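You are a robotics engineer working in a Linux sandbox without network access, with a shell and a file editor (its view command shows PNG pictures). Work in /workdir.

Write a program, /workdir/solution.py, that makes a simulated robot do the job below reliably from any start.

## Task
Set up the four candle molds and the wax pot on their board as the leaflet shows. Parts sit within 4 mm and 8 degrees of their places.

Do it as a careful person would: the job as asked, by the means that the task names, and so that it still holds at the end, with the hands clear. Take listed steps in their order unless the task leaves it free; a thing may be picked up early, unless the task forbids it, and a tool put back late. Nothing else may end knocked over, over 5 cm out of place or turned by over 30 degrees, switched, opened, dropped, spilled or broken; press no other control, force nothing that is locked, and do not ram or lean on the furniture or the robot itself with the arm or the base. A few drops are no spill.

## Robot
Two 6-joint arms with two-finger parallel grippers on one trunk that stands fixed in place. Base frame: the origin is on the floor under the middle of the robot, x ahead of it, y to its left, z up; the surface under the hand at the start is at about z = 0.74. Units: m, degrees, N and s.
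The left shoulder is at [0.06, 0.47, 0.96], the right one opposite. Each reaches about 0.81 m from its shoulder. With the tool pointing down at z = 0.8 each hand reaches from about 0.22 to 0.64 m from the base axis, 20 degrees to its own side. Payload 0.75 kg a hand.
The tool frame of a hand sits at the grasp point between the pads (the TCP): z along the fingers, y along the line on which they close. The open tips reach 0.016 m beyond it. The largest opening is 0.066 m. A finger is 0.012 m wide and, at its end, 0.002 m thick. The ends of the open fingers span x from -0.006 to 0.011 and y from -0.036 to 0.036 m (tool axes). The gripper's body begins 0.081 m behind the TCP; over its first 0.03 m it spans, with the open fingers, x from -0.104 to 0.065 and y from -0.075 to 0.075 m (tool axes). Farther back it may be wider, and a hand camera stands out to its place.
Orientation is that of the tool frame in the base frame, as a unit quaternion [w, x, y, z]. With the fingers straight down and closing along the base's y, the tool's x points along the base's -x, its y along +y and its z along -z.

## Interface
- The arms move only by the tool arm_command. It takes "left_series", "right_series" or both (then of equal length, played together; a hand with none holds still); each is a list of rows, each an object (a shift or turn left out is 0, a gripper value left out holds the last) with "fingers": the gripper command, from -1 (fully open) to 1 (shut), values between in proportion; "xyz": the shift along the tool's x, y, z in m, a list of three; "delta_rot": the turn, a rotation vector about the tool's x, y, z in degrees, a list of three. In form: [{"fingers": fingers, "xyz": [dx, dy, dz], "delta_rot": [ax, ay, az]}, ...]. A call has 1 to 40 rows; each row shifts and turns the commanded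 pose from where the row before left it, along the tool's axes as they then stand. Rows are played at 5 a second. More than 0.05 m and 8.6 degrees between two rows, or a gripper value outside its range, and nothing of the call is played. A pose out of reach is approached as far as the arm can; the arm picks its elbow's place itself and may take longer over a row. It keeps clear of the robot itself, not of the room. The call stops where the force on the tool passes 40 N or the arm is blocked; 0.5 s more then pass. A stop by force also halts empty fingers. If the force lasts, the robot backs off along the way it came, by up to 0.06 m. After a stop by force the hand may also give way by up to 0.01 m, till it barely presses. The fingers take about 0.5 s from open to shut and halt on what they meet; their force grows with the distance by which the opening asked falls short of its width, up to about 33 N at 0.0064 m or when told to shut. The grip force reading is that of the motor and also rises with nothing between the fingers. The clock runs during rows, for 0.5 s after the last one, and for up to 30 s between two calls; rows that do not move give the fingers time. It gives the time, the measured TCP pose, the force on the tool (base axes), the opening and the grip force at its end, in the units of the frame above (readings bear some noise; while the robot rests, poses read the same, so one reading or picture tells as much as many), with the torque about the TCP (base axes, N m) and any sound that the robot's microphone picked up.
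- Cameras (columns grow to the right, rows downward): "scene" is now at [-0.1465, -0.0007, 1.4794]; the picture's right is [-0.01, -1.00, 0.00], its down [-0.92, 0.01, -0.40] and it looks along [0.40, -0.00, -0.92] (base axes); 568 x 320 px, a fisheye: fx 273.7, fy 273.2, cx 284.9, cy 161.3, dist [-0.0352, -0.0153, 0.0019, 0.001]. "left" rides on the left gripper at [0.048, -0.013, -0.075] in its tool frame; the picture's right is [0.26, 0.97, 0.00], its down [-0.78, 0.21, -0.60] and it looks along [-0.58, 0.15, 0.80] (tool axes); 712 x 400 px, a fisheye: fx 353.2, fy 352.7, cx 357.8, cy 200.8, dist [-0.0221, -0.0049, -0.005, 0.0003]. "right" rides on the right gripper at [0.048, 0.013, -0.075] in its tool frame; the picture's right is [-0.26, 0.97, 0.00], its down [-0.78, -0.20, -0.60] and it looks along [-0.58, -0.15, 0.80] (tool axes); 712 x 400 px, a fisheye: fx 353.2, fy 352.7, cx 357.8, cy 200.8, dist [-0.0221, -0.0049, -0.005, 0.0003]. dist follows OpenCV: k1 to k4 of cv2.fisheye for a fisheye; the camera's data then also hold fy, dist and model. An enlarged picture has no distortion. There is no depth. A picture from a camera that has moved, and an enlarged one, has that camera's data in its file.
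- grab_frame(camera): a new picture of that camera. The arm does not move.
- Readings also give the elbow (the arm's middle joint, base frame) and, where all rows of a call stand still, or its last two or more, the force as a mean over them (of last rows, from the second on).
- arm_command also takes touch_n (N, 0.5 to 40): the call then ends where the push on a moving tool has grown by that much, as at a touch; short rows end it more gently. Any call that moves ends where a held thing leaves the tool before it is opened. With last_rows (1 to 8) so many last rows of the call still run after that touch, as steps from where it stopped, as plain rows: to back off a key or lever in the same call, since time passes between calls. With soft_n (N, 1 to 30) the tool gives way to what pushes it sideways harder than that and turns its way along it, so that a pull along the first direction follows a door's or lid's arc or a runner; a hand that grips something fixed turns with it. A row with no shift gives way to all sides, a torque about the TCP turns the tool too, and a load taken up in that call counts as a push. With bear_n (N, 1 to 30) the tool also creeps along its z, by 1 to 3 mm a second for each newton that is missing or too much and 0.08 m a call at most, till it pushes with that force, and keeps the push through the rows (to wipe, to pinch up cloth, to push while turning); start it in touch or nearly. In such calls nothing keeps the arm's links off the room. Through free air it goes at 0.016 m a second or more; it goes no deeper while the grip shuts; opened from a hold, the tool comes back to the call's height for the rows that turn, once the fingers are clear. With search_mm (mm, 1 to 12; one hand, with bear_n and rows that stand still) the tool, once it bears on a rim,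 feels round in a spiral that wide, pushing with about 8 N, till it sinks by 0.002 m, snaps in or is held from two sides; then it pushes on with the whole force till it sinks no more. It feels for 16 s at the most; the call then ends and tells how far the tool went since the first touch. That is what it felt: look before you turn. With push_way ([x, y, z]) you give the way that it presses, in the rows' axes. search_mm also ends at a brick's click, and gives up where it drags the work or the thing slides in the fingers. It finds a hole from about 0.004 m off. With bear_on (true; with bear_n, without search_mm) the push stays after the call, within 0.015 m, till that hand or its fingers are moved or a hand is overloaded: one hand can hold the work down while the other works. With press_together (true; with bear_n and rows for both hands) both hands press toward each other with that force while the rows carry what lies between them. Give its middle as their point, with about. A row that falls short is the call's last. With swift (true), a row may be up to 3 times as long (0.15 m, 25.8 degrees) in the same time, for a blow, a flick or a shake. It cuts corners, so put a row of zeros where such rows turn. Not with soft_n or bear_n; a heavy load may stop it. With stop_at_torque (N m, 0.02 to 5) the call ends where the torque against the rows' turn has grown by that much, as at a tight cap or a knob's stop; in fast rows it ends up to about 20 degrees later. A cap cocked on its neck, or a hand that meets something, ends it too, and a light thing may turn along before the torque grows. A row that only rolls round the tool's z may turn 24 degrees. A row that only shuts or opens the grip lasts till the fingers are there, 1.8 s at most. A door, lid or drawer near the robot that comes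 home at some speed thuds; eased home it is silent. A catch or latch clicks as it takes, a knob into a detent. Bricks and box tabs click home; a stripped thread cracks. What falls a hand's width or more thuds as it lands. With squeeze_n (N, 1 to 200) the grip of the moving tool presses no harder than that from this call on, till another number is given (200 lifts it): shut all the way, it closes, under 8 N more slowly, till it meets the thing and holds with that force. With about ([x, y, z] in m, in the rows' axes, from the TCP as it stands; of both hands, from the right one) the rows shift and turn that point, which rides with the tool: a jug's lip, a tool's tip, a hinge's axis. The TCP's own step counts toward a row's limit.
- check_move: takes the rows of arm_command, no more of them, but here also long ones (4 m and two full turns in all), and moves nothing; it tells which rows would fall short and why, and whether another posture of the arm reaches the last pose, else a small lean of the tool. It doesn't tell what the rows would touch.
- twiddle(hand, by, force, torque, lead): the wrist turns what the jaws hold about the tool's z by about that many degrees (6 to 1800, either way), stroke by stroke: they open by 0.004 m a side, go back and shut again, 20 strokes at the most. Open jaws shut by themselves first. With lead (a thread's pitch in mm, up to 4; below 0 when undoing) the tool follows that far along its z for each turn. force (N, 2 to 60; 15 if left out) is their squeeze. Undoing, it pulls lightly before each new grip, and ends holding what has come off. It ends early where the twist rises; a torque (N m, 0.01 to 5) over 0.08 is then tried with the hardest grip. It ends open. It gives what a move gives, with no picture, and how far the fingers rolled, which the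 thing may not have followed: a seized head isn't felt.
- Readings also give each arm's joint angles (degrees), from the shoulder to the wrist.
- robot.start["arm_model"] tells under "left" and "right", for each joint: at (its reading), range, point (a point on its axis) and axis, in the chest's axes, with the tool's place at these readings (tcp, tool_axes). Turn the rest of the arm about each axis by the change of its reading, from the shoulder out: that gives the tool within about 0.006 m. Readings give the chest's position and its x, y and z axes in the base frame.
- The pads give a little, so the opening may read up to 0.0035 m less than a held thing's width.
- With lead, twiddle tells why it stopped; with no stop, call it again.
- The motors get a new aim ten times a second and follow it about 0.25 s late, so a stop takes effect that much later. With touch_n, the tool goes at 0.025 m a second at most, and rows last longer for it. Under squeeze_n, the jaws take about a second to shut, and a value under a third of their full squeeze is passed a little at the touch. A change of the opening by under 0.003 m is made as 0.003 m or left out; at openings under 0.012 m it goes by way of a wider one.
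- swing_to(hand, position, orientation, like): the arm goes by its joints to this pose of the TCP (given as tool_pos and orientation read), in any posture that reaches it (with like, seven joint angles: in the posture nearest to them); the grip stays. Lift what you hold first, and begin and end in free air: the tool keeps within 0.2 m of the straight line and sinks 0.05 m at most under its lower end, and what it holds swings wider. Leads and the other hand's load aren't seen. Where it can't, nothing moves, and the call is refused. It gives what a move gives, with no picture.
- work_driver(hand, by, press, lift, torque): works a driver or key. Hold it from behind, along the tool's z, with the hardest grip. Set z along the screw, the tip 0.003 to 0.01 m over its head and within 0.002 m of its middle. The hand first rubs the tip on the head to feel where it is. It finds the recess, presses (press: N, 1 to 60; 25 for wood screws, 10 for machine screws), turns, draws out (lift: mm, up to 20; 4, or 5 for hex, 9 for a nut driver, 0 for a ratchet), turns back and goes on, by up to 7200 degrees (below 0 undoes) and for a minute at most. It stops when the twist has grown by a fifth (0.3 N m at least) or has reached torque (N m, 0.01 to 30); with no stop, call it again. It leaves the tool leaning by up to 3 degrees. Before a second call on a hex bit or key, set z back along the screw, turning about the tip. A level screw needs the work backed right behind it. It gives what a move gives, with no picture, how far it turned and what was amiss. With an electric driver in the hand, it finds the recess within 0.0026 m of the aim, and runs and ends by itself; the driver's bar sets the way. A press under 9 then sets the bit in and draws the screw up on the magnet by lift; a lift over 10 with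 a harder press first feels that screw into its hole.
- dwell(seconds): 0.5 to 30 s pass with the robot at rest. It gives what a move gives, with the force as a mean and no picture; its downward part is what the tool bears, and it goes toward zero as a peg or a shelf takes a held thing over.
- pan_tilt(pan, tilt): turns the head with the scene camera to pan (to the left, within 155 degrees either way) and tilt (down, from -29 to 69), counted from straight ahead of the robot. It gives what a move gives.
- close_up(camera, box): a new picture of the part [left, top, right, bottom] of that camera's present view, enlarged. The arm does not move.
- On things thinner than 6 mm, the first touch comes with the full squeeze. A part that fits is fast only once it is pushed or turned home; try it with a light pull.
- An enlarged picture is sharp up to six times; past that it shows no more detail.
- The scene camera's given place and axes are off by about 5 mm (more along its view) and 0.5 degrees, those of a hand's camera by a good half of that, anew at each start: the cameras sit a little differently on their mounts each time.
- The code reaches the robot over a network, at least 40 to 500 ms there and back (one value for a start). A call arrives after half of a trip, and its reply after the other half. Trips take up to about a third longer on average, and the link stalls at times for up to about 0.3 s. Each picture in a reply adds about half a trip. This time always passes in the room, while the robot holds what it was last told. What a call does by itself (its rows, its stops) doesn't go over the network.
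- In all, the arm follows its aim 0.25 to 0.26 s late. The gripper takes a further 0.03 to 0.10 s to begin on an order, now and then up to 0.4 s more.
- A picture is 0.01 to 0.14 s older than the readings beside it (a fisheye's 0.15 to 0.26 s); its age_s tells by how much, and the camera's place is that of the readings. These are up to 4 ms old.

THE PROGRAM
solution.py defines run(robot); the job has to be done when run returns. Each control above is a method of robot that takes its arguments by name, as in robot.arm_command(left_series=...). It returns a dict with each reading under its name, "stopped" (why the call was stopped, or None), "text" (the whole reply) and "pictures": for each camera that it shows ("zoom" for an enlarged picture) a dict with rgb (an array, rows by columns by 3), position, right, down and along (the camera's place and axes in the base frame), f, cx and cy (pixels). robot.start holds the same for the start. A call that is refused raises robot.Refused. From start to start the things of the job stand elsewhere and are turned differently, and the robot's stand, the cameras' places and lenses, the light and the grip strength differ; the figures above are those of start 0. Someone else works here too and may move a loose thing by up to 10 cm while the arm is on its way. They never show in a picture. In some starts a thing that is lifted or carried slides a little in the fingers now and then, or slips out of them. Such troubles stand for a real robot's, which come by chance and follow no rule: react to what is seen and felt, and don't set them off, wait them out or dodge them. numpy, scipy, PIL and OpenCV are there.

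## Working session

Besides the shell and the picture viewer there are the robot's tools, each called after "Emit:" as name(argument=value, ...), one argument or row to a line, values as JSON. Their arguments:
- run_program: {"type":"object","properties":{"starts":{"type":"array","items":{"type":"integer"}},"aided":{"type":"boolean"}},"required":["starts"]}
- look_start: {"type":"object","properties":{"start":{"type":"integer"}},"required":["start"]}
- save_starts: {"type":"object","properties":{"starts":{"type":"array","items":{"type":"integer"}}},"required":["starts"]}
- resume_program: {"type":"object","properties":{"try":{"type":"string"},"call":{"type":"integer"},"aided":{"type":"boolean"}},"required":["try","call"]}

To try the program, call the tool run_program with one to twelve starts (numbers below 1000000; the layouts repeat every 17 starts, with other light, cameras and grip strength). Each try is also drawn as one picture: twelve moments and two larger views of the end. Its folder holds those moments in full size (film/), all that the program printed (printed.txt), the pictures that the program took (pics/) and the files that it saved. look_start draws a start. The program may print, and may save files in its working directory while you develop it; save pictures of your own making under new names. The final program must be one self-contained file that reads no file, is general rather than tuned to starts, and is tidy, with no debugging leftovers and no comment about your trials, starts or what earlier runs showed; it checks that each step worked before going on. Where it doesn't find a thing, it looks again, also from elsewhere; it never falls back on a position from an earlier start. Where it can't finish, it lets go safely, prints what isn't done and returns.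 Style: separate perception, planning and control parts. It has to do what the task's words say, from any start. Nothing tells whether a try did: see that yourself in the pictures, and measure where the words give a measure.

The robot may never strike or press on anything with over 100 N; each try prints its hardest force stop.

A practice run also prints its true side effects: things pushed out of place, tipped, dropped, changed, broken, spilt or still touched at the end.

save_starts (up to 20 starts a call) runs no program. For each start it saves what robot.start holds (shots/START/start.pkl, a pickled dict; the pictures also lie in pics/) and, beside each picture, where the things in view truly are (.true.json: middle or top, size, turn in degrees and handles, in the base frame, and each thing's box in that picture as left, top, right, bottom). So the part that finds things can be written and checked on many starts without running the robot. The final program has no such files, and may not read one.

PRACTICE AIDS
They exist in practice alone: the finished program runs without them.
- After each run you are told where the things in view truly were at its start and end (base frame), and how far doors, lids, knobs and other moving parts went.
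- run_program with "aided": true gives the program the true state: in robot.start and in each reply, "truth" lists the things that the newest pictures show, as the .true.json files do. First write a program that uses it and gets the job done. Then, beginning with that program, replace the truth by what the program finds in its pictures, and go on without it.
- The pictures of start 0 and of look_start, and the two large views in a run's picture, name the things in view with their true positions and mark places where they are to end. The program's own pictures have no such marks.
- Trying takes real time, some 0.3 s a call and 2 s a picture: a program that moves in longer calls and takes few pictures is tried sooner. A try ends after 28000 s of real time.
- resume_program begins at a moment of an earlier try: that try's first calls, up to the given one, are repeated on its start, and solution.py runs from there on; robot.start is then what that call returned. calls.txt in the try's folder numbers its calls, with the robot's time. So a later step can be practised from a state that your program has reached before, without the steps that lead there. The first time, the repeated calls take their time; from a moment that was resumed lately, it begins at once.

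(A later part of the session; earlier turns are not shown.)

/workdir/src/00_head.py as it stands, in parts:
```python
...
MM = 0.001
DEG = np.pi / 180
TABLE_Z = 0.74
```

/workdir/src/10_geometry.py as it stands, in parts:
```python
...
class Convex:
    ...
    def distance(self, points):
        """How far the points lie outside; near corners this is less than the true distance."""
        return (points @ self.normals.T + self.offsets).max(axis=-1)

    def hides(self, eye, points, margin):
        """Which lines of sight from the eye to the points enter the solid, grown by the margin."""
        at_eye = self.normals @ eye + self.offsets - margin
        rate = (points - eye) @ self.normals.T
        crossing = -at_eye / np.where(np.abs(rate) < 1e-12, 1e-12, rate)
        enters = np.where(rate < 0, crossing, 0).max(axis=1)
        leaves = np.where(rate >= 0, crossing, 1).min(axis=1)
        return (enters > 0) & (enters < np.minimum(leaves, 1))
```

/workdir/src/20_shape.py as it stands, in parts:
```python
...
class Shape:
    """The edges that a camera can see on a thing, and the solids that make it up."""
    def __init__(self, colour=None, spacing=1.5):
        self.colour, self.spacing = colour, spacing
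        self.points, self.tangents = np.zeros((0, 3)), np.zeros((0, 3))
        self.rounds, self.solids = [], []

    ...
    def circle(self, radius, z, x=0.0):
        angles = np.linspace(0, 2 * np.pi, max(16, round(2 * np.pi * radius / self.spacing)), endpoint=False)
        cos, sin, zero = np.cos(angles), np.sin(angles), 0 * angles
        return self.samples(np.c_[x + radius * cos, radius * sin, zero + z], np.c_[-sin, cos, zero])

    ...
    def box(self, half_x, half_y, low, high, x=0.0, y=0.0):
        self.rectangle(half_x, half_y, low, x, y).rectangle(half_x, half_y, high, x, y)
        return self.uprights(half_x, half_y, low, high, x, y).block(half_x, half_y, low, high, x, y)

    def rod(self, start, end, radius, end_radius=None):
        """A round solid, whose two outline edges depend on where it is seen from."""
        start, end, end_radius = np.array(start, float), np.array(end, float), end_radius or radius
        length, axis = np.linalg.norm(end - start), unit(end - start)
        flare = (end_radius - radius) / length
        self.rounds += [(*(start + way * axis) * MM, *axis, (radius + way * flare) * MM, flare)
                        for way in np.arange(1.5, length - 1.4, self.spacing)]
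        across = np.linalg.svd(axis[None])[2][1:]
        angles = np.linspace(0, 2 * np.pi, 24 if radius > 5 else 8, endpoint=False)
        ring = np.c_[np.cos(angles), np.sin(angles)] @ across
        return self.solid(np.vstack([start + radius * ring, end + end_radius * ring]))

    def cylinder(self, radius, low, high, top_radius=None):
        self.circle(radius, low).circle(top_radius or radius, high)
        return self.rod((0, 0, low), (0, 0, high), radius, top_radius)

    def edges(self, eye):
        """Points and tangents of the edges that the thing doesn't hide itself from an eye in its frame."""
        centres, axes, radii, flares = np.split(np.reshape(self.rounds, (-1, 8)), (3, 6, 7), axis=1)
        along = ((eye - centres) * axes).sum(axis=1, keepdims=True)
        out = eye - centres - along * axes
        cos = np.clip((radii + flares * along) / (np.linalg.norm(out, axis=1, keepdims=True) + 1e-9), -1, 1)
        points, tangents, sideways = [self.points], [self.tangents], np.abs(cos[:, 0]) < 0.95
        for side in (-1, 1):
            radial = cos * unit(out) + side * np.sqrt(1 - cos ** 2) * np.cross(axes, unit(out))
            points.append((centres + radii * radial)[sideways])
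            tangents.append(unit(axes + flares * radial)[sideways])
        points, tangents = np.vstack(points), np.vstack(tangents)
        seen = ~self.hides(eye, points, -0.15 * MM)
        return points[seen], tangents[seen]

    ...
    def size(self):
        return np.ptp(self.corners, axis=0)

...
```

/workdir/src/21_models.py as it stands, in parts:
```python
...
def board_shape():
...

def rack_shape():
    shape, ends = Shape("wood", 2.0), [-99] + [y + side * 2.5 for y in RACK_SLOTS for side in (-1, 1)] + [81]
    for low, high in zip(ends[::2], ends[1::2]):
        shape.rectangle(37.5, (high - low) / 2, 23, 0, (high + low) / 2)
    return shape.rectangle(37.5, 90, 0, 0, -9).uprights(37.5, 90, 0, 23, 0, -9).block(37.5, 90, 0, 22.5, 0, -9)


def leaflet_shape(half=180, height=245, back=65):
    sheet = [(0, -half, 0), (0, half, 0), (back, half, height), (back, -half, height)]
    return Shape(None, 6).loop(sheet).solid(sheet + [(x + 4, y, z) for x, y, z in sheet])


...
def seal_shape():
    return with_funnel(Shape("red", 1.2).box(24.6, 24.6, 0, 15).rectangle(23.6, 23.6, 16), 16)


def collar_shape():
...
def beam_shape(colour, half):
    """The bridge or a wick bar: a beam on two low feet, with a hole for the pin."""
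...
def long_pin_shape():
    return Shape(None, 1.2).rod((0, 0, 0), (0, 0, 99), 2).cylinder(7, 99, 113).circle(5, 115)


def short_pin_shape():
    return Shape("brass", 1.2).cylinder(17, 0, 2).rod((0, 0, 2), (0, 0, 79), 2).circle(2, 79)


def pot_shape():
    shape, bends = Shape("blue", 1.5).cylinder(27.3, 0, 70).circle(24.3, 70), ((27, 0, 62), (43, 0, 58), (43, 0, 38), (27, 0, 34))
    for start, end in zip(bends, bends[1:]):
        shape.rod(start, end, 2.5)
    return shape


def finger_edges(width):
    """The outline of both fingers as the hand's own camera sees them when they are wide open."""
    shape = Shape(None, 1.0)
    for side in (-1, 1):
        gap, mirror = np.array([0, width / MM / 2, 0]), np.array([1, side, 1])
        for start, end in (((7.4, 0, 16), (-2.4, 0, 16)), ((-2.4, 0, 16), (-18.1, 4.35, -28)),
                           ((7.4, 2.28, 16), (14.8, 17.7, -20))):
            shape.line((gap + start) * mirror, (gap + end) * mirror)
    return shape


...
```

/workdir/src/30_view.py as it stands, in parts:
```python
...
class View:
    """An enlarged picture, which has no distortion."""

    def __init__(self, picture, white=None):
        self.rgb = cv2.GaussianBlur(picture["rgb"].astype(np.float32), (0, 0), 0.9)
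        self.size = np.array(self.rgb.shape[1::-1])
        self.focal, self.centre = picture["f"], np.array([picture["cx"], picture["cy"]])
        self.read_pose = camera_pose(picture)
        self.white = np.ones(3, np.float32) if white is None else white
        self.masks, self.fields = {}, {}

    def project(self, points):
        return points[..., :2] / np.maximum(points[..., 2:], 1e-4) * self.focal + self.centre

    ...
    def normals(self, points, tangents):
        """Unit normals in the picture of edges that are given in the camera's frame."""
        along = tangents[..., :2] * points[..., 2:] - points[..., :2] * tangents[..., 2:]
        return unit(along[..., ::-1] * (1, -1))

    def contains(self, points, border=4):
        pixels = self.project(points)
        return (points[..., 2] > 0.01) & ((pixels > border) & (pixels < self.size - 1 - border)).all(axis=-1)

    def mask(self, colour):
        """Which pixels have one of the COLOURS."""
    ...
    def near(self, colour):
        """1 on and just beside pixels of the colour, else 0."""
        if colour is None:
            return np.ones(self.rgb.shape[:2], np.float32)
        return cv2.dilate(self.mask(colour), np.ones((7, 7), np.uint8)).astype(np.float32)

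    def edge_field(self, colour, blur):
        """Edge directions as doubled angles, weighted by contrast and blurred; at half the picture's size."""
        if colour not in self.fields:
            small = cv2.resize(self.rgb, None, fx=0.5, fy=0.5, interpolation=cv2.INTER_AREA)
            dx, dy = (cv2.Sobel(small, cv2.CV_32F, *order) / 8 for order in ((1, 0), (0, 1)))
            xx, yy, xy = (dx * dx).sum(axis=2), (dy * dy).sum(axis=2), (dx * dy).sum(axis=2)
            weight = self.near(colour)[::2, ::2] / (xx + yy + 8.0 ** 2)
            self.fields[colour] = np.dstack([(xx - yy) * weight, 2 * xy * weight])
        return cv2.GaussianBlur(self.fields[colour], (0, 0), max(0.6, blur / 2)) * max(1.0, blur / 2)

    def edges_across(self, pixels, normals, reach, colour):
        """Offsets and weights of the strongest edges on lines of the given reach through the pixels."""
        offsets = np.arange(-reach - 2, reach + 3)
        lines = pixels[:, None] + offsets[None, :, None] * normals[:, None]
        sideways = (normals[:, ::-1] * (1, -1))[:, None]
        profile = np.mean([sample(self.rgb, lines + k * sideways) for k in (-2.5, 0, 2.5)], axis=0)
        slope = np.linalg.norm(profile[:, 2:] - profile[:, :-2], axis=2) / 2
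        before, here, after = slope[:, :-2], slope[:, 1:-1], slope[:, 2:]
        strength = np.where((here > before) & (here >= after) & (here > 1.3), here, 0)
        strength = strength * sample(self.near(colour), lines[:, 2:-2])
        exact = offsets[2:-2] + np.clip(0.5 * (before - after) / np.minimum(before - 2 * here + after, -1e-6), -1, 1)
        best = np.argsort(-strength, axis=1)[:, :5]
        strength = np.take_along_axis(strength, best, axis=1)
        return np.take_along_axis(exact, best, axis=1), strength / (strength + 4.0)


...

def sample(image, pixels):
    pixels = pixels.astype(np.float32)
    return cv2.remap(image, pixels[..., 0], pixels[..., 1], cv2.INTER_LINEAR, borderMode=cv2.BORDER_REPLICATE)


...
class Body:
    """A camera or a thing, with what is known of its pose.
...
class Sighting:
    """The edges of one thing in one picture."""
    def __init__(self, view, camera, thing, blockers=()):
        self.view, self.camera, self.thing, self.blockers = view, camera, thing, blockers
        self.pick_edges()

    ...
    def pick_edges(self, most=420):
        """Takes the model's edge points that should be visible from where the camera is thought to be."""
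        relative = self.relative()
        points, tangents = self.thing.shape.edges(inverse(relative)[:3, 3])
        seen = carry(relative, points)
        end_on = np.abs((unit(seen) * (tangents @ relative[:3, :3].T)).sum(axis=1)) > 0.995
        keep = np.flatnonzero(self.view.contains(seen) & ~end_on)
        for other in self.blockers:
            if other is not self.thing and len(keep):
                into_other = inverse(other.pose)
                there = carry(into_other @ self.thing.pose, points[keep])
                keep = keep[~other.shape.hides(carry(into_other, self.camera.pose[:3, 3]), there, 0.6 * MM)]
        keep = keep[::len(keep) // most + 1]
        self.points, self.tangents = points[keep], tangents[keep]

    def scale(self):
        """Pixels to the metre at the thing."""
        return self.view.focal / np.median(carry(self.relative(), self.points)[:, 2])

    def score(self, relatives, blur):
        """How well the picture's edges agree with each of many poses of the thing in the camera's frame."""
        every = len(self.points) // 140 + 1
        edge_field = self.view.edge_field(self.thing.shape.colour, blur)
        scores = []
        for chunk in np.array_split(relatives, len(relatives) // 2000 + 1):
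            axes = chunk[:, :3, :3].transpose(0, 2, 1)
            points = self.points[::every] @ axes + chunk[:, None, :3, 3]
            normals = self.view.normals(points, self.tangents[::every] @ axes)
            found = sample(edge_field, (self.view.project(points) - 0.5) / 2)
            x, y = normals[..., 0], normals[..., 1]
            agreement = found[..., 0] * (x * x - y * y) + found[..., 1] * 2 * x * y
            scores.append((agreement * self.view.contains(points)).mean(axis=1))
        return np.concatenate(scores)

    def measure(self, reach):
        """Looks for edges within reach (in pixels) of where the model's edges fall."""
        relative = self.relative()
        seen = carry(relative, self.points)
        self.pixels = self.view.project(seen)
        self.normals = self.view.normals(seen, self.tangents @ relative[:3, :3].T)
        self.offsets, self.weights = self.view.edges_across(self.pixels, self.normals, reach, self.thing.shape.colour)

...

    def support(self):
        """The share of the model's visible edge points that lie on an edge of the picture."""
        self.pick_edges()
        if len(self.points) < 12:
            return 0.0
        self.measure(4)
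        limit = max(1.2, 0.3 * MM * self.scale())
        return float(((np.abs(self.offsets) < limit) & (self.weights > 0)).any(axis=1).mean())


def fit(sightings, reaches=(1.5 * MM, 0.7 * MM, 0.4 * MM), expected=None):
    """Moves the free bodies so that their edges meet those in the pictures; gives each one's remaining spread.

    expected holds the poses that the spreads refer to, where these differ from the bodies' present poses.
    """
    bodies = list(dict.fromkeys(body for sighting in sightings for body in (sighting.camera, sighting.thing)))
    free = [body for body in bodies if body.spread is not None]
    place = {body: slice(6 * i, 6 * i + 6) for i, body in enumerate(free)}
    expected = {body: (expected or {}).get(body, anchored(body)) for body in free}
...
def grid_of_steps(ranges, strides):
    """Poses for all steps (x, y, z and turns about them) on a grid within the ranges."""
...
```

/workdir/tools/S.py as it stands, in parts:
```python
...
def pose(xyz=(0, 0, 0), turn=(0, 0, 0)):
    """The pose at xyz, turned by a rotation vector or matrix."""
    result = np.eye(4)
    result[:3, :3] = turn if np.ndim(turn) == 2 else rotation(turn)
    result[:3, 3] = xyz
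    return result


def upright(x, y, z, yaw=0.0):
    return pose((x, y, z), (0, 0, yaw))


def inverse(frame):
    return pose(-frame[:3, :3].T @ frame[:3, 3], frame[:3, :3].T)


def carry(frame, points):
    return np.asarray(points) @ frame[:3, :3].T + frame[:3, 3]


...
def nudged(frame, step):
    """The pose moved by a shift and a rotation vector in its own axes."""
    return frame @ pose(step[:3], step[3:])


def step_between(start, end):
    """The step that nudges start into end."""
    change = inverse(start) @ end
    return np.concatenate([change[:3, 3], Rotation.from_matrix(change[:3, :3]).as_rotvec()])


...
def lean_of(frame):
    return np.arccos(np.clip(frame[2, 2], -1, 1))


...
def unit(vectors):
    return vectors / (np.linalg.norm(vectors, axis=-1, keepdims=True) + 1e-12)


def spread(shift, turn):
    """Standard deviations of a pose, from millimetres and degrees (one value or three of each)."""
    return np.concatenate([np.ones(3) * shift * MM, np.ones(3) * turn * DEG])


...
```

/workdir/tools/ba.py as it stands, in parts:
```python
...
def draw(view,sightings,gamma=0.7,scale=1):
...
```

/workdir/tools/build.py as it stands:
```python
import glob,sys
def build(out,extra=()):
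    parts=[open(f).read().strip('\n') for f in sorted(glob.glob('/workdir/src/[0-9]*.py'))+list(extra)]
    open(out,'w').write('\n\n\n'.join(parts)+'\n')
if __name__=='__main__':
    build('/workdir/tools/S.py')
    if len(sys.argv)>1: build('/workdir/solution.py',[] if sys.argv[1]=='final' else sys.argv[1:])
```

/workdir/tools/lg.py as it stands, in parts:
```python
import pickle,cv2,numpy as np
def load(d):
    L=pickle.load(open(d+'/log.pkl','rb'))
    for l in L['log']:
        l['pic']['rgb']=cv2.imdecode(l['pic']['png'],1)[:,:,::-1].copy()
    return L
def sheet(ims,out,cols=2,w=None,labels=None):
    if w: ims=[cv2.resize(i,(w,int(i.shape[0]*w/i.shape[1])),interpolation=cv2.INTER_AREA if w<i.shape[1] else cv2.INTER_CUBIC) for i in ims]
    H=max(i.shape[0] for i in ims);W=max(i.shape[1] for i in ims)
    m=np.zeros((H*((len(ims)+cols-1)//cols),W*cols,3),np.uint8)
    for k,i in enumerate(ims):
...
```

View /workdir/view/a.png

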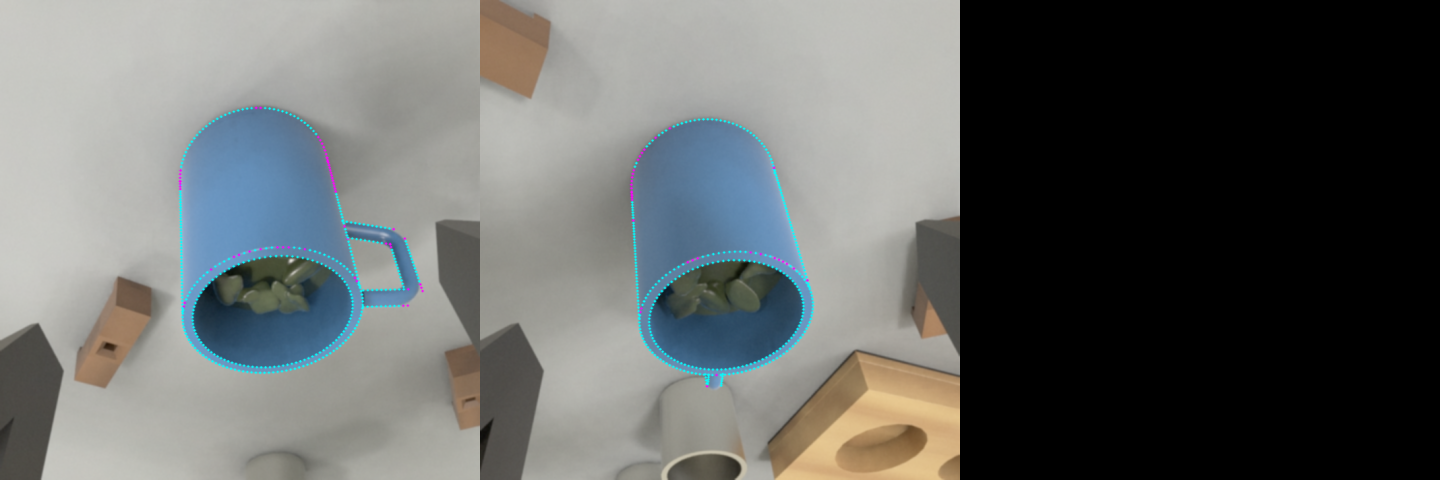

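```bash
cd /workdir; python3 - <<'E'
s=open('src/21_models.py').read()
s=s.replace('''    shape, bends = Shape("blue", 1.5).cylinder(27.3, 0, 70).circle(24.3, 70), ((27, 0, 62), (43, 0, 58), (43, 0, 38), (27, 0, 34))
    for start, end in zip(bends, bends[1:]):
        shape.rod(start, end, 2.5)
''','''    shape = Shape("blue", 1.5).cylinder(27.4, 1.3, 70).circle(24.3, 70)
    handle = ((27, 0, 61.4), (47.6, 0, 60.5), (47.6, 0, 31.4), (27, 0, 27.2))
    for start, end in zip(handle, handle[1:]):
        shape.rod(start, end, 2.6)
''')
open('src/21_models.py','w').write(s)

s=open('src/30_view.py').read()
a=s.index('    def edge_field'); b=s.index('    def edges_across')
s=s[:a]+'''    def edge_field(self, colour, blur):
        """Edge directions as doubled angles, weighted by contrast and blurred; at half the picture's size."""
        blur = max(0.6, round(blur) / 2)
        if (colour, blur) not in self.fields:
            small = cv2.resize(self.rgb, None, fx=0.5, fy=0.5, interpolation=cv2.INTER_AREA)
            dx, dy = (cv2.Sobel(small, cv2.CV_32F, *order) / 8 for order in ((1, 0), (0, 1)))
            xx, yy, xy = (dx * dx).sum(axis=2), (dy * dy).sum(axis=2), (dx * dy).sum(axis=2)
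            weight = self.near(colour)[::2, ::2] / (xx + yy + 8.0 ** 2) * max(1.0, blur)
            self.fields = {(colour, blur): cv2.GaussianBlur(np.dstack([xx - yy, 2 * xy]) * weight[..., None], (0, 0), blur)}
        return self.fields[colour, blur]

    def agreement(self, points, tangents, poses, colour, blur):
        """How well the picture's edges agree with a thing's, for each of many poses of it in the camera's frame."""
        every, scores = len(points) // 120 + 1, []
        for chunk in np.array_split(poses.astype(np.float32), len(poses) // 1000 + 1):
            axes = chunk[:, :3, :3].transpose(0, 2, 1)
            seen = points[::every].astype(np.float32) @ axes + chunk[:, None, :3, 3]
            x, y = np.moveaxis(self.normals(seen, tangents[::every].astype(np.float32) @ axes), -1, 0)
            found = sample(self.edge_field(colour, blur), (self.project(seen) - 0.5) / 2, cv2.BORDER_CONSTANT)
            scores.append((found[..., 0] * (x * x - y * y) + found[..., 1] * 2 * x * y).mean(axis=1))
        return np.concatenate(scores)

'''+s[b:]
a=s.index('    def score(self'); b=s.index('    def measure(self')
s=s[:a]+'''    def sweep(self, pivot, ranges, stride):
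        """The motion of the thing, within ranges along and about the pivot's axes, that best matches the picture."""
        if len(self.points) < 12:
            return np.eye(4)
        points = carry(inverse(pivot) @ self.thing.pose, self.points)
        levers = np.array([np.linalg.norm(np.delete(points, axis, axis=1), axis=1).mean() for axis in range(3)])
        motions = pivot @ grid_of_steps(ranges, np.r_[[stride] * 3, stride / (levers + MM)]) @ inverse(pivot)
        poses = inverse(self.camera.pose) @ motions @ self.thing.pose
        scores = self.view.agreement(self.points, self.tangents, poses, self.thing.shape.colour, stride * self.scale())
        return motions[scores.argmax()]

'''+s[b:]
s=s.replace('''def sample(image, pixels):
    pixels = pixels.astype(np.float32)
    return cv2.remap(image, pixels[..., 0], pixels[..., 1], cv2.INTER_LINEAR, borderMode=cv2.BORDER_REPLICATE)''','''def sample(image, pixels, border=cv2.BORDER_REPLICATE):
    return cv2.remap(image, pixels.astype(np.float32), None, cv2.INTER_LINEAR, borderMode=border)


def white_of(rgb):
    """The colour cast of a picture, from its greyish pixels."""
    pixels = rgb[::4, ::4].reshape(-1, 3).astype(np.float32) + 1
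    grey = pixels[(pixels.min(axis=1) > 0.8 * pixels.max(axis=1)) & (pixels.min(axis=1) > 70)]
    return np.median(grey / grey.mean(axis=1, keepdims=True), axis=0) if len(grey) > 200 else np.ones(3, np.float32)''')
s=s.replace("def __init__(self, picture, white=None):","def __init__(self, picture):")
s=s.replace("self.white = np.ones(3, np.float32) if white is None else white","self.white = white_of(picture[\"rgb\"])")
s=s.replace('''self.focal, self.centre = picture["f"], np.array([picture["cx"], picture["cy"]])''','''self.focal, self.centre = float(picture["f"]), np.array([picture["cx"], picture["cy"]], np.float32)''')
s=s.replace("        return unit(along[..., ::-1] * (1, -1))","        return unit(np.stack([along[..., 1], -along[..., 0]], axis=-1))")
open('src/30_view.py','w').write(s)
E
cat > src/22_kinds.py <<'E'
@dataclass(eq=False)
class Kind:
    """A kind of thing. It looks the same so many times in a turn as it has folds; a round one has none."""
    name: str
    shape: Shape
    folds: int


BOARD = Kind("board", board_shape(), 1)
RACK = Kind("rack", rack_shape(), 1)
BLOCK = Kind("pin block", Shape("wood").box(22, 22, 0, 30), 4)
LEAFLET = Kind("leaflet", leaflet_shape(), 1)
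SEAL = Kind("floor seal", seal_shape(), 4)
WIDE_PANEL = Kind("wide panel", Shape().box(29.5, 2, 0, 100), 2)
NARROW_PANEL = Kind("narrow panel", Shape().box(24.5, 2, 0, 100), 2)
COLLAR = Kind("collar", collar_shape(), 4)
BRIDGE = Kind("bridge", beam_shape("green", 40), 2)
LONG_PIN = Kind("long wick pin", long_pin_shape(), 0)
MOLD = Kind("votive mold", Shape().cylinder(20.6, 0.5, 50, 23).circle(20.1, 50), 0)
SHORT_PIN = Kind("short wick pin", short_pin_shape(), 0)
BAR = Kind("wick bar", beam_shape("brown", 29), 2)
POT = Kind("wax pot", pot_shape(), 1)
E
cat > src/31_search.py <<'E'
# ======================================================================================================================
# Perception: searching the table
# ======================================================================================================================

TABLE_LOW, TABLE_HIGH = np.array([0.2, -0.7]), np.array([0.85, 0.7])


@dataclass(eq=False)
class Thing(Body):
    kind: Kind = None
    support: float = 0.0

    def middle(self):
        return carry(self.pose, self.shape.middle)

    def skin(self):
        return carry(self.pose, self.shape.skin)

    def distance(self, points):
        return self.shape.distance(carry(inverse(self.pose), points))


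def thing_of(kind, where):
    return Thing(where, kind.shape, kind=kind)


def sliding_spread(where, shift, turn):
    """The spread of a thing that may have slid and turned on the table."""
    own = np.abs(where[:3, :3].T)
    return np.r_[own @ (shift, shift, 0.05 * MM), own @ (0.05 * DEG, 0.05 * DEG, turn)]


def likely_spots(view, camera, shape, stride, known):
    """Points on the table that are free of known things and where the picture has the shape's colour nearby."""
    spots = np.stack(np.meshgrid(*map(np.arange, TABLE_LOW, TABLE_HIGH, (stride, stride))), axis=-1).reshape(-1, 2)
    spots = np.c_[spots, np.full(len(spots), TABLE_Z + min(shape.size[2] / 2, 12 * MM))]
    seen = carry(inverse(camera.pose), spots)
    keep, radius = view.contains(seen), shape.size[:2].min() / 2
    if shape.colour:
        to_colour = cv2.distanceTransform(1 - cv2.medianBlur(view.mask(shape.colour), 3), cv2.DIST_L2, 3)
        x, y = np.clip(view.project(seen), 0, view.size - 1).astype(int).T
        keep &= to_colour[y, x] * seen[:, 2] / view.focal < 0.7 * radius + stride
    spots = spots[keep]
    for other in known:
        spots = spots[other.distance(spots) > min(0.7 * radius, 12 * MM)]
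    return spots[:, :2]


def rough_poses(view, camera, kind, rest, stride, known):
    """Poses of a thing, resting as given, on a grid over the table, and their agreement with the picture."""
    shape, poses, scores = kind.shape, [np.zeros((0, 4, 4))], [np.zeros(0)]
    spots = likely_spots(view, camera, shape, stride, known)
    cells, cell_of = np.unique((spots / (40 * stride)).round(), axis=0, return_inverse=True)
    folds = kind.folds if lean_of(rest) < 0.1 else 1
    turns = int(4.5 * shape.size.max() / 2 / stride / folds) if folds else 1
    for cell in range(len(cells)):
        here = spots[cell_of.ravel() == cell]
        for yaw in np.arange(turns) * 2 * np.pi / turns / max(folds, 1):
            typical = upright(*here.mean(axis=0), TABLE_Z, yaw) @ rest
            relative = inverse(camera.pose) @ typical
            poses.append(np.tile(typical, (len(here), 1, 1)))
            poses[-1][:, :2, 3] += here - here.mean(axis=0)
            scores.append(view.agreement(*shape.edges(inverse(relative)[:3, 3]), inverse(camera.pose) @ poses[-1],
                                         shape.colour, 0.7 * stride * view.focal / np.linalg.norm(relative[:3, 3])))
            best = np.argsort(-scores[-1])[:30]
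            poses[-1], scores[-1] = poses[-1][best], scores[-1][best]
    return np.vstack(poses), np.concatenate(scores)


def search(views, camera, kind, count, known, rests=(np.eye(4),)):
    """Up to count things of a kind that rest on the table apart from the known ones, the best seen first."""
    stride, found = np.clip(kind.shape.size.max() / 30, 3 * MM, 12 * MM), []
    for view, rest in itertools.product(views, rests):
        poses, scores = rough_poses(view, camera, kind, rest, stride, known)
        for _ in range(2 * count + 3):
            if not scores.max(initial=0) > 0:
                break
            best = poses[scores.argmax()]
            turned = np.abs(poses[:, :3, :3] - best[:3, :3]).max(axis=(1, 2)) > 0.5
            scores[(np.linalg.norm(poses[:, :3, 3] - best[:3, 3], axis=1) < 4 * stride) & ~turned] = 0
            thing = thing_of(kind, best)
            thing.spread = sliding_spread(best, 2 * stride, 10 * DEG)
            sighting = Sighting(view, camera, thing, known)
            fit([sighting], (stride, 0.6 * stride, 0.4 * stride))
            thing.support, thing.spread = sighting.support(whole=True), None
            found.append(thing)
    chosen = []
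    for thing in sorted(found, key=lambda thing: -thing.support):
        if len(chosen) < count and all(other.distance(thing.skin()).min() > -1.5 * MM for other in known + chosen):
            chosen.append(thing)
    return chosen
E
python3 - <<'E'
s=open('/workdir/src/30_view.py').read()
a=s.index('    def support(self'); b=s.index('def fit(')
s=s[:a]+'''    def support(self, whole=False):
        """The share of the model's edge points that lie on an edge of the picture.

        Of the whole thing, points that are hidden or outside the picture count as half seen at best.
        """
        self.pick_edges()
        if len(self.points) < 12:
            return 0.0
        self.measure(4)
        limit = max(1.2, 0.3 * MM * self.scale())
        share = ((np.abs(self.offsets) < limit) & (self.weights > 0.3)).any(axis=1).mean()
        return float(share * (1 + self.in_sight) / 2 if whole else share)


'''+s[b:]
s=s.replace('''        keep = keep[::len(keep) // most + 1]
''','''        self.in_sight = len(keep) / max(1, (~end_on).sum())
        keep = keep[::len(keep) // most + 1]
''')
open('/workdir/src/30_view.py','w').write(s)
E
cd tools; python3 build.py; cat > t17.py <<'E'
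from ba import *
import time,sys,json
ims=[]
for st in map(int,sys.argv[1:]):
    L=load('../runs/013_start%d'%st)
    V=[View(L['log'][i]['pic']) for i in (1,2,3)]
    cam=Body(V[1].read_pose);t=time.time();known=[]
    b=search(V[1:2],cam,BOARD,1,[])[0];cam.spread=spread((4,4,7),0.5);b.spread=sliding_spread(b.pose,0.02,0.1)
    ss=[Sighting(v,cam,b) for v in V];fit(ss,(4*MM,2*MM,1*MM));cam.spread=b.spread=None
    print(st,'board %.2f %.2f %.1fs'%(b.support,ss[1].support(),time.time()-t),(step_between(V[1].read_pose,cam.pose)*np.r_[[1e3]*3,[57]*3]).round(1));known=[b]
    for k,n in((RACK,1),(BLOCK,1),(POT,1),(SEAL,1),(COLLAR,1),(BRIDGE,1),(SHORT_PIN,3),(BAR,3),(MOLD,3)):
        t=time.time();f=search(V,cam,k,n+1,known);known+=f[:n]
        print('  ',k.name,[round(x.support,2) for x in f],'%.1fs'%(time.time()-t),end='')
    print()
    ims+=[draw(v,[Sighting(v,cam,x,known) for x in known]) for v in V]
sheet(ims,'../view/a.png',3,500)
E
python3 t17.py 17 21 26
```

```text
17 board 1.00 0.99 2.6s [-0.   0.1  0.6 -0.1 -0.   0. ]
   rack [0.69, 0.64] 12.7s   pin block [0.94, 0.63] 3.2s   wax pot [0.81, 0.75] 5.3s   floor seal [0.92, 0.29] 0.8s   collar [0.88, 0.2] 4.6s   bridge [0.75, 0.75] 3.1s   short wick pin [1.0, 0.98, 0.97, 0.94] 1.0s   wick bar [0.9, 0.86, 0.86, 0.67] 6.0s   votive mold [0.86, 0.85, 0.84, 0.8] 3.9s
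21 board 0.94 1.00 2.7s [-0.1  1.5  6.1 -0.1  0.2 -0.2]
   rack [0.7, 0.7] 12.2s   pin block [0.97, 0.58] 3.1s   wax pot [0.75, 0.7] 2.6s   floor seal [0.93, 0.21] 0.5s   collar [0.79, 0.29] 2.7s   bridge [0.98, 0.96] 1.8s   short wick pin [1.0, 1.0, 0.98, 0.97] 1.0s   wick bar [0.91, 0.9, 0.86, 0.74] 4.7s   votive mold [0.82, 0.78, 0.77, 0.76] 4.0s
26 board 0.98 0.97 3.7s [-0.1 -0.5 -1.  -0.2  0.2 -0.2]
   rack [0.78, 0.78] 9.7s   pin block [0.92, 0.91] 3.8s   wax pot [0.79, 0.75] 3.8s   floor seal [0.88, 0.23] 0.8s   collar [0.87, 0.23] 3.3s   bridge [0.97, 0.97] 2.2s   short wick pin [0.99, 0.99, 0.99, 0.99] 1.1s   wick bar [0.93, 0.91, 0.89, 0.79] 6.2s   votive mold [0.85, 0.8, 0.79, 0.75] 4.2s
```

View /workdir/view/a.png

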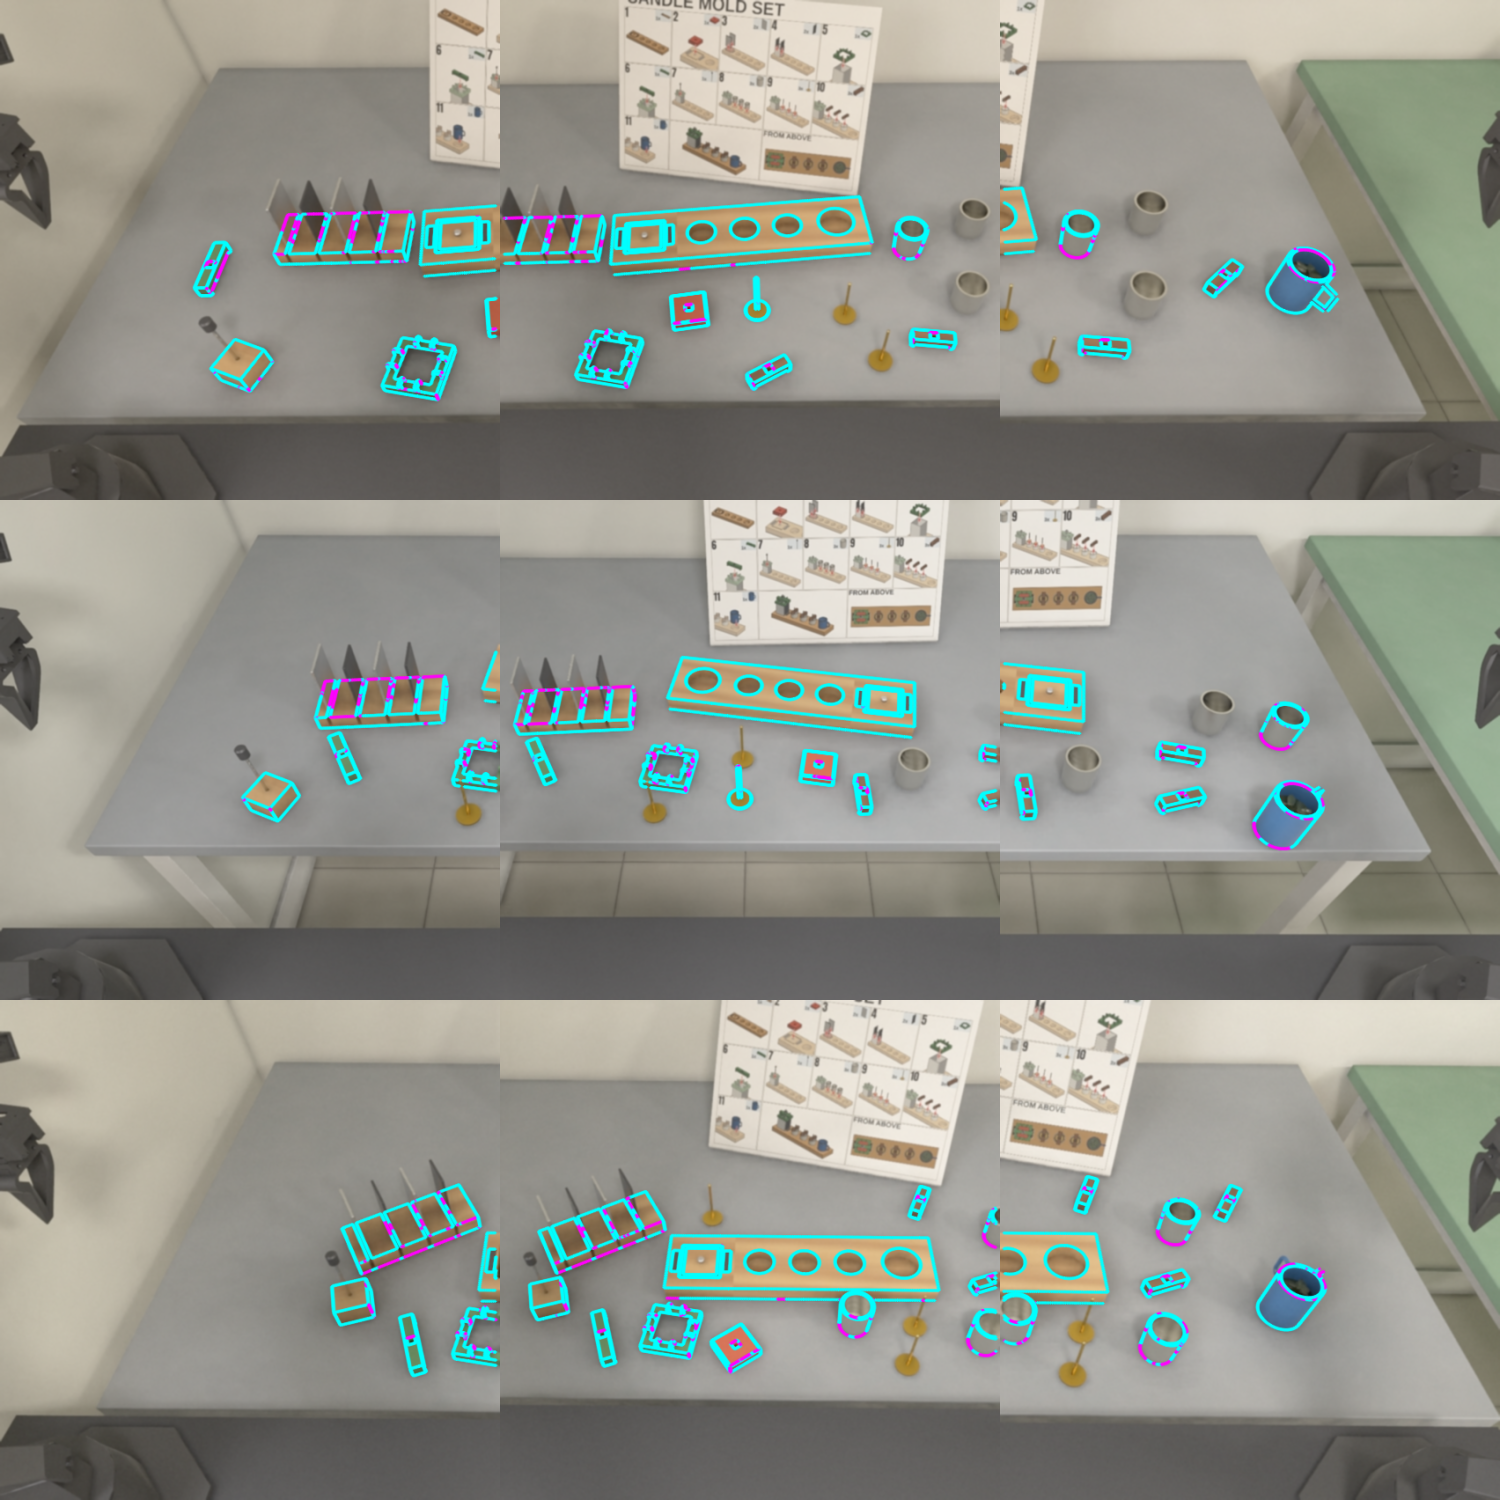

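```bash
cd /workdir; python3 - <<'E'
s=open('src/21_models.py').read()
a=s.index('def pot_shape'); b=s.index('def finger_edges')
s=s[:a]+'''def with_handle(shape):
    bends = ((27, 0, 61.4), (47.6, 0, 60.5), (47.6, 0, 31.4), (27, 0, 27.2))
    for start, end in zip(bends, bends[1:]):
        shape.rod(start, end, 2.6)
    return shape


'''+s[b:]
s=s.replace('''def rack_shape():
    shape, ends''','''def rack_shape():
    shape, ends''')
open('src/21_models.py','w').write(s)
s=open('src/22_kinds.py').read()
s=s.replace('POT = Kind("wax pot", pot_shape(), 1)','POT = Kind("wax pot", with_handle(Shape("blue").cylinder(27.4, 1.3, 70).circle(24.3, 70)), 1)\nHANDLE = with_handle(Shape("blue", 1.0))')
open('src/22_kinds.py','w').write(s)
s=open('src/31_search.py').read()
a=s.index('def rough_poses')
s=s[:a]+'''def rough_poses(view, camera, kind, rest, stride, known):
    """Poses of a thing, resting as given, on a grid over the table, and their agreement with the picture."""
    shape, poses, scores = kind.shape, [np.zeros((0, 4, 4))], [np.zeros(0)]
    spots, into_camera = likely_spots(view, camera, shape, stride, known), inverse(camera.pose)
    cells, cell_of = np.unique((spots / (50 * stride)).round(), axis=0, return_inverse=True)
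    folds = kind.folds if lean_of(rest) < 0.1 else 1
    turns = int(4 * shape.size.max() / 2 / stride / folds) if folds else 1
    for cell in range(len(cells)):
        here = spots[cell_of.ravel() == cell]
        blur = 0.7 * stride * view.focal / np.linalg.norm(np.r_[here.mean(axis=0), TABLE_Z] - camera.pose[:3, 3])
        for yaw in np.arange(turns) * 2 * np.pi / turns / max(folds, 1):
            typical = upright(*here.mean(axis=0), TABLE_Z, yaw) @ rest
            tried = np.tile(typical, (len(here), 1, 1))
            tried[:, :2, 3] += here - here.mean(axis=0)
            edges = shape.edges(carry(inverse(typical), camera.pose[:3, 3]), 150)
            agreement = view.agreement(*edges, into_camera @ tried, shape.colour, blur)
            best = np.argsort(-agreement)[:30]
            poses.append(tried[best])
            scores.append(agreement[best])
    return np.vstack(poses), np.concatenate(scores)


def turn_handle(view, camera, pot):
    """Turns a pot about its axis to where its handle is seen."""
    def seen(turned):
        handle = Sighting(view, camera, Body(turned, HANDLE), [Body(turned, POT_BODY)])
        return (handle.support() - 0.3) * len(handle.points)

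    pot.pose = max((nudged(pot.pose, (0, 0, 0, 0, 0, turn * DEG)) for turn in range(0, 360, 4)), key=seen)


def search(views, camera, kind, count, known, rests=(np.eye(4),)):
    """Up to count things of a kind that rest on the table apart from the known ones, the best seen first."""
    stride, guesses, found = np.clip(kind.shape.size.max() / 22, 3 * MM, 12 * MM), [], []
    for view, rest in itertools.product(views, rests):
        poses, scores = rough_poses(view, camera, kind, rest, stride, known)
        for _ in range(2 * count + 3 if len(scores) else 0):
            best = poses[scores.argmax()]
            guesses.append((scores.max(), view, thing_of(kind, best)))
            turned = np.abs(poses[:, :3, :3] - best[:3, :3]).max(axis=(1, 2)) > 0.5
            scores[(np.linalg.norm(poses[:, :3, 3] - best[:3, 3], axis=1) < 4 * stride) & ~turned] = 0
    for _, view, thing in sorted(guesses, key=lambda guess: -guess[0])[:3 * count + 4]:
        thing.spread = sliding_spread(thing.pose, 2 * stride, 10 * DEG)
        sighting = Sighting(view, camera, thing, known)
        fit([sighting], (stride, 0.6 * stride, 0.4 * stride))
        thing.support = sighting.support(whole=True)
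        found.append((thing, sighting))
    chosen = []
    for thing, sighting in sorted(found, key=lambda pair: -pair[0].support):
        if len(chosen) < count and not any(thing.overlaps(other) for other in known + chosen):
            if kind is POT:
                turn_handle(sighting.view, camera, thing)
                fit([sighting])
            thing.spread = None
            chosen.append(thing)
    return chosen
'''
s=s.replace('''        return self.shape.distance(carry(inverse(self.pose), points))
''','''        return self.shape.distance(carry(inverse(self.pose), points))

    def overlaps(self, other):
        return np.linalg.norm(self.middle() - other.middle()) < 12 * MM or other.distance(self.skin()).min() < -1.5 * MM
''')
open('src/31_search.py','w').write(s)
s=open('src/22_kinds.py').read()
s=s.replace('HANDLE = with_handle(Shape("blue", 1.0))','HANDLE, POT_BODY = with_handle(Shape("blue", 1.0)), Shape().cylinder(27.4, 0, 70)')
open('src/22_kinds.py','w').write(s)
s=open('src/20_shape.py').read()
s=s.replace("def edges(self, eye):","def edges(self, eye, most=10 ** 4):")
s=s.replace('''        points, tangents = np.vstack(points), np.vstack(tangents)
        seen =''','''        every = sum(map(len, points)) // most + 1
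        points, tangents = np.vstack(points)[::every], np.vstack(tangents)[::every]
        seen =''')
s=s.replace('''        centres, axes, radii, flares = np.split(np.reshape(self.rounds, (-1, 8)), (3, 6, 7), axis=1)''','''        centres, axes, radii, flares = np.split(self.rounds, (3, 6, 7), axis=1)''')
s=s.replace("self.rounds, self.solids = [], []","self.rounds, self.solids = np.zeros((0, 8)), []")
s=s.replace('''        self.rounds += [(*(start + way * axis) * MM, *axis, (radius + way * flare) * MM, flare)
                        for way in np.arange(1.5, length - 1.4, self.spacing)]''','''        for way in np.arange(1.5, length - 1.4, self.spacing):
            self.rounds = np.vstack([self.rounds, (*(start + way * axis) * MM, *axis, (radius + way * flare) * MM, flare)])''')
open('src/20_shape.py','w').write(s)
s=open('src/30_view.py').read()
s=s.replace("every, scores = len(points) // 120 + 1, []","every, scores = len(points) // 150 + 1, []")
open('src/30_view.py','w').write(s)
E
cd tools; python3 build.py; python3 -m cProfile -s tottime t17.py 26 | head -24
```

```text
26 board 0.98 0.97 3.1s [-0.1 -0.5 -1.  -0.2  0.2 -0.2]
   rack [0.72] 3.1s   pin block [0.92, 0.65] 2.9s   wax pot [0.78, 0.72] 3.3s   floor seal [0.87, 0.22] 0.6s   collar [0.87, 0.25] 1.8s   bridge [0.97] 1.1s   short wick pin [0.99, 0.99, 0.98, 0.4] 1.0s   wick bar [0.93, 0.91, 0.89, 0.5] 5.7s   votive mold [0.85, 0.8, 0.79, 0.62] 3.9s
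         3479063 function calls (3462580 primitive calls) in 28.635 seconds

   Ordered by: internal time

   ncalls  tottime  percall  cumtime  percall filename:lineno(function)
   111964    4.692    0.000    4.692    0.000 {method 'reduce' of 'numpy.ufunc' objects}
     2790    3.786    0.001   15.422    0.006 S.py:432(agreement)
     3724    3.041    0.001    6.670    0.002 S.py:395(normals)
     6233    2.666    0.000    2.666    0.000 S.py:388(project)
    22247    1.631    0.000    2.645    0.000 S.py:112(hides)
     5755    1.452    0.000    1.452    0.000 {remap}
    28027    0.791    0.000    3.760    0.000 S.py:89(unit)
     3830    0.539    0.000    3.301    0.001 S.py:192(edges)
    34388    0.466    0.000    3.138    0.000 _linalg.py:2623(norm)
       28    0.436    0.016   20.287    0.725 S.py:684(rough_poses)
     3542    0.353    0.000    0.353    0.000 {method 'argsort' of 'numpy.ndarray' objects}
    20885    0.327    0.000    0.333    0.000 S.py:47(carry)
    10492    0.308    0.000    1.009    0.000 numeric.py:1556(cross)
    70035    0.299    0.000    0.439    0.000 numeric.py:1420(normalize_axis_tuple)
      677    0.296    0.000    1.069    0.002 S.py:443(edges_across)
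    50416    0.287    0.000    0.287    0.000 {method 'astype' of 'numpy.ndarray' objects}
     3752    0.267    0.000    0.275    0.000 shape_base.py:380(stack)
```

```bash
cd /workdir; python3 - <<'E'
s=open('src/30_view.py').read()
a=s.index('    def agreement'); b=s.index('    def edges_across')
s=s[:a]+'''    def agreement(self, points, tangents, poses, colour, blur):
        """How well the picture's edges agree with a thing's, for each of many poses of it in the camera's frame."""
        every, edge_field, scores = len(points) // 150 + 1, self.edge_field(colour, blur), []
        points, tangents = (np.c_[array, np.full(len(array), last)][::every].T.astype(np.float32)
                            for array, last in ((points, 1), (tangents, 0)))
        lens = np.c_[np.diag([self.focal / 2, self.focal / 2, 0])[:, :2], np.r_[(self.centre - 0.5) / 2, 1]]
        for chunk in np.array_split(poses, len(poses) // 300 + 1):
            rows = np.ascontiguousarray((lens @ chunk[:, :3]).transpose(1, 0, 2), np.float32).reshape(-1, 4)
            (x, y, depth), (dx, dy, dz) = ((rows @ array).reshape(3, len(chunk), -1) for array in (points, tangents))
            depth = np.maximum(depth, 1e-4)
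            x, y = x / depth, y / depth
            dx, dy = dx - x * dz, dy - y * dz
            found = cv2.remap(edge_field, x, y, cv2.INTER_LINEAR)
            xx, yy = dx * dx, dy * dy
            scores.append(((found[..., 0] * (yy - xx) - found[..., 1] * 2 * dx * dy) / (xx + yy + 1e-6)).mean(axis=1))
        return np.concatenate(scores)

'''+s[b:]
s=s.replace('''def sample(image, pixels, border=cv2.BORDER_REPLICATE):
    return cv2.remap(image, pixels.astype(np.float32), None, cv2.INTER_LINEAR, borderMode=border)''','''def sample(image, pixels):
    return cv2.remap(image, pixels.astype(np.float32), None, cv2.INTER_LINEAR, borderMode=cv2.BORDER_REPLICATE)''')
open('src/30_view.py','w').write(s)
s=open('src/10_geometry.py').read()
s=s.replace('''        return (points @ self.normals.T + self.offsets).max(axis=-1)''','''        return (self.normals @ np.atleast_2d(points).T + self.offsets[:, None]).max(axis=0)''')
s=s.replace('''        at_eye = self.normals @ eye + self.offsets - margin
        rate = (points - eye) @ self.normals.T
        crossing = -at_eye / np.where(np.abs(rate) < 1e-12, 1e-12, rate)
        enters = np.where(rate < 0, crossing, 0).max(axis=1)
        leaves = np.where(rate >= 0, crossing, 1).min(axis=1)''','''        at_eye = self.normals @ eye + self.offsets - margin
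        rate = self.normals @ (points - eye).T
        crossing = -at_eye[:, None] / np.where(np.abs(rate) < 1e-12, 1e-12, rate)
        enters = np.where(rate < 0, crossing, 0).max(axis=0)
        leaves = np.where(rate >= 0, crossing, 1).min(axis=0)''')
open('src/10_geometry.py','w').write(s)
E
cd tools; python3 build.py; export OMP_NUM_THREADS=1 OPENBLAS_NUM_THREADS=1; python3 t17.py 17 20 21 22 23 24 25 26 28 29
```

```text
17 board 1.00 0.99 1.0s [-0.   0.1  0.6 -0.1 -0.   0. ]
   rack [0.69] 1.6s   pin block [0.94, 0.64] 0.9s   wax pot [0.82, 0.77] 1.5s   floor seal [0.92, 0.28] 0.4s   collar [0.88, 0.2] 1.1s   bridge [0.75, 0.25] 0.7s   short wick pin [1.0, 0.98, 0.94, 0.33] 0.5s   wick bar [0.9, 0.87, 0.86, 0.66] 1.7s   votive mold [0.86, 0.85, 0.79, 0.59] 1.6s
20 board 1.00 1.00 1.1s [-0.1 -0.6 -1.1 -0.3  0.2 -0.2]
   rack [0.62] 1.6s   pin block [0.98, 0.63] 0.8s   wax pot [0.79, 0.7] 1.4s   floor seal [0.86] 0.4s   collar [0.9, 0.24] 1.1s   bridge [0.93, 0.31] 0.8s   short wick pin [1.0, 0.99, 0.97, 0.45] 0.5s   wick bar [0.88, 0.87, 0.87, 0.69] 1.8s   votive mold [0.88, 0.78, 0.78, 0.62] 1.4s
21 board 0.94 1.00 1.0s [-0.1  1.5  6.1 -0.1  0.2 -0.2]
   rack [0.7] 1.5s   pin block [0.97, 0.61] 0.9s   wax pot [0.75, 0.63] 1.3s   floor seal [0.93, 0.2] 0.4s   collar [0.79, 0.24] 0.9s   bridge [0.98, 0.52] 0.6s   short wick pin [1.0, 0.98, 0.97, 0.4] 0.6s   wick bar [0.91, 0.9, 0.86, 0.74] 1.7s   votive mold [0.8, 0.77, 0.77, 0.64] 1.5s
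22 board 0.89 0.97 1.0s [ -0.1  -2.7 -10.1  -0.1   0.2  -0.2]
   rack [0.67] 1.4s   pin block [0.97, 0.46] 0.9s   wax pot [0.87, 0.81] 1.3s   floor seal [0.96] 0.5s   collar [0.85, 0.21] 1.0s   bridge [0.88, 0.31] 0.6s   short wick pin [0.99, 0.99, 0.86, 0.53] 0.6s   wick bar [0.89, 0.85, 0.83, 0.4] 1.9s   votive mold [0.8, 0.76, 0.73, 0.61] 1.2s
23 board 0.90 1.00 0.5s [ 0.1 -1.2 -5.4  0.1 -0.   0. ]
   rack [0.73] 0.9s   pin block [0.99, 0.57] 0.5s   wax pot [0.79, 0.72] 0.9s   floor seal [0.95, 0.2] 0.3s   collar [0.85, 0.22] 0.7s   bridge [0.89, 0.42] 0.6s   short wick pin [1.0, 0.97, 0.96, 0.33] 0.4s   wick bar [0.9, 0.89, 0.88, 0.65] 1.2s   votive mold [0.74, 0.73, 0.72, 0.63] 0.9s
24 board 1.00 1.00 0.6s [ 0.2  0.2  0.5  0.1 -0.3  0.3]
   rack [0.73] 1.0s   pin block [1.0, 0.47] 0.7s   wax pot [0.78, 0.74] 0.9s   floor seal [0.91, 0.17] 0.3s   collar [0.89, 0.25] 0.5s   bridge [0.84, 0.58] 0.4s   short wick pin [0.99, 0.98, 0.93, 0.57] 0.4s   wick bar [0.96, 0.88, 0.85, 0.77] 1.1s   votive mold [0.78, 0.76, 0.72, 0.67] 0.9s
25 board 0.98 0.97 0.6s [-0.1  0.8  3.   0.   0.2 -0.2]
   rack [0.68] 0.9s   pin block [0.87, 0.54] 0.5s   wax pot [0.84, 0.73] 0.9s   floor seal [0.9] 0.3s   collar [0.88, 0.23] 0.7s   bridge [0.93, 0.27] 0.5s   short wick pin [1.0, 0.99, 0.98, 0.53] 0.3s   wick bar [0.94, 0.89, 0.86, 0.75] 1.0s   votive mold [0.88, 0.81, 0.78, 0.61] 0.9s
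26 board 0.98 0.97 0.6s [-0.1 -0.5 -1.  -0.2  0.2 -0.2]
   rack [0.72] 1.0s   pin block [0.92, 0.65] 0.5s   wax pot [0.78, 0.72] 0.8s   floor seal [0.87, 0.22] 0.2s   collar [0.87, 0.25] 0.5s   bridge [0.97] 0.3s   short wick pin [0.99, 0.99, 0.98, 0.4] 0.3s   wick bar [0.93, 0.91, 0.89, 0.5] 1.1s   votive mold [0.85, 0.8, 0.79, 0.62] 0.9s
28 board 0.99 1.00 0.7s [-0.  -0.6 -2.7  0.1  0.  -0. ]
   rack [0.72] 1.0s   pin block [0.97, 0.63] 0.6s   wax pot [0.78, 0.72] 1.1s   floor seal [0.92] 0.2s   collar [0.88, 0.2] 0.7s   bridge [0.84, 0.23] 0.4s   short wick pin [1.0, 0.98, 0.97, 0.53] 0.4s   wick bar [0.93, 0.91, 0.85, 0.7] 1.1s   votive mold [0.81, 0.76, 0.76, 0.62] 1.0s
29 board 0.98 0.99 0.7s [-0.   1.2  3.9  0.2  0.1 -0.1]
   rack [0.67] 1.0s   pin block [0.9, 0.53] 0.6s   wax pot [0.82, 0.77] 1.0s   floor seal [0.92, 0.14] 0.3s   collar [0.89, 0.15] 0.6s   bridge [0.87, 0.35] 0.4s   short wick pin [0.99, 0.98, 0.98, 0.53] 0.3s   wick bar [0.91, 0.88, 0.83, 0.23] 1.1s   votive mold [0.75, 0.74, 0.73, 0.66] 1.0s
```

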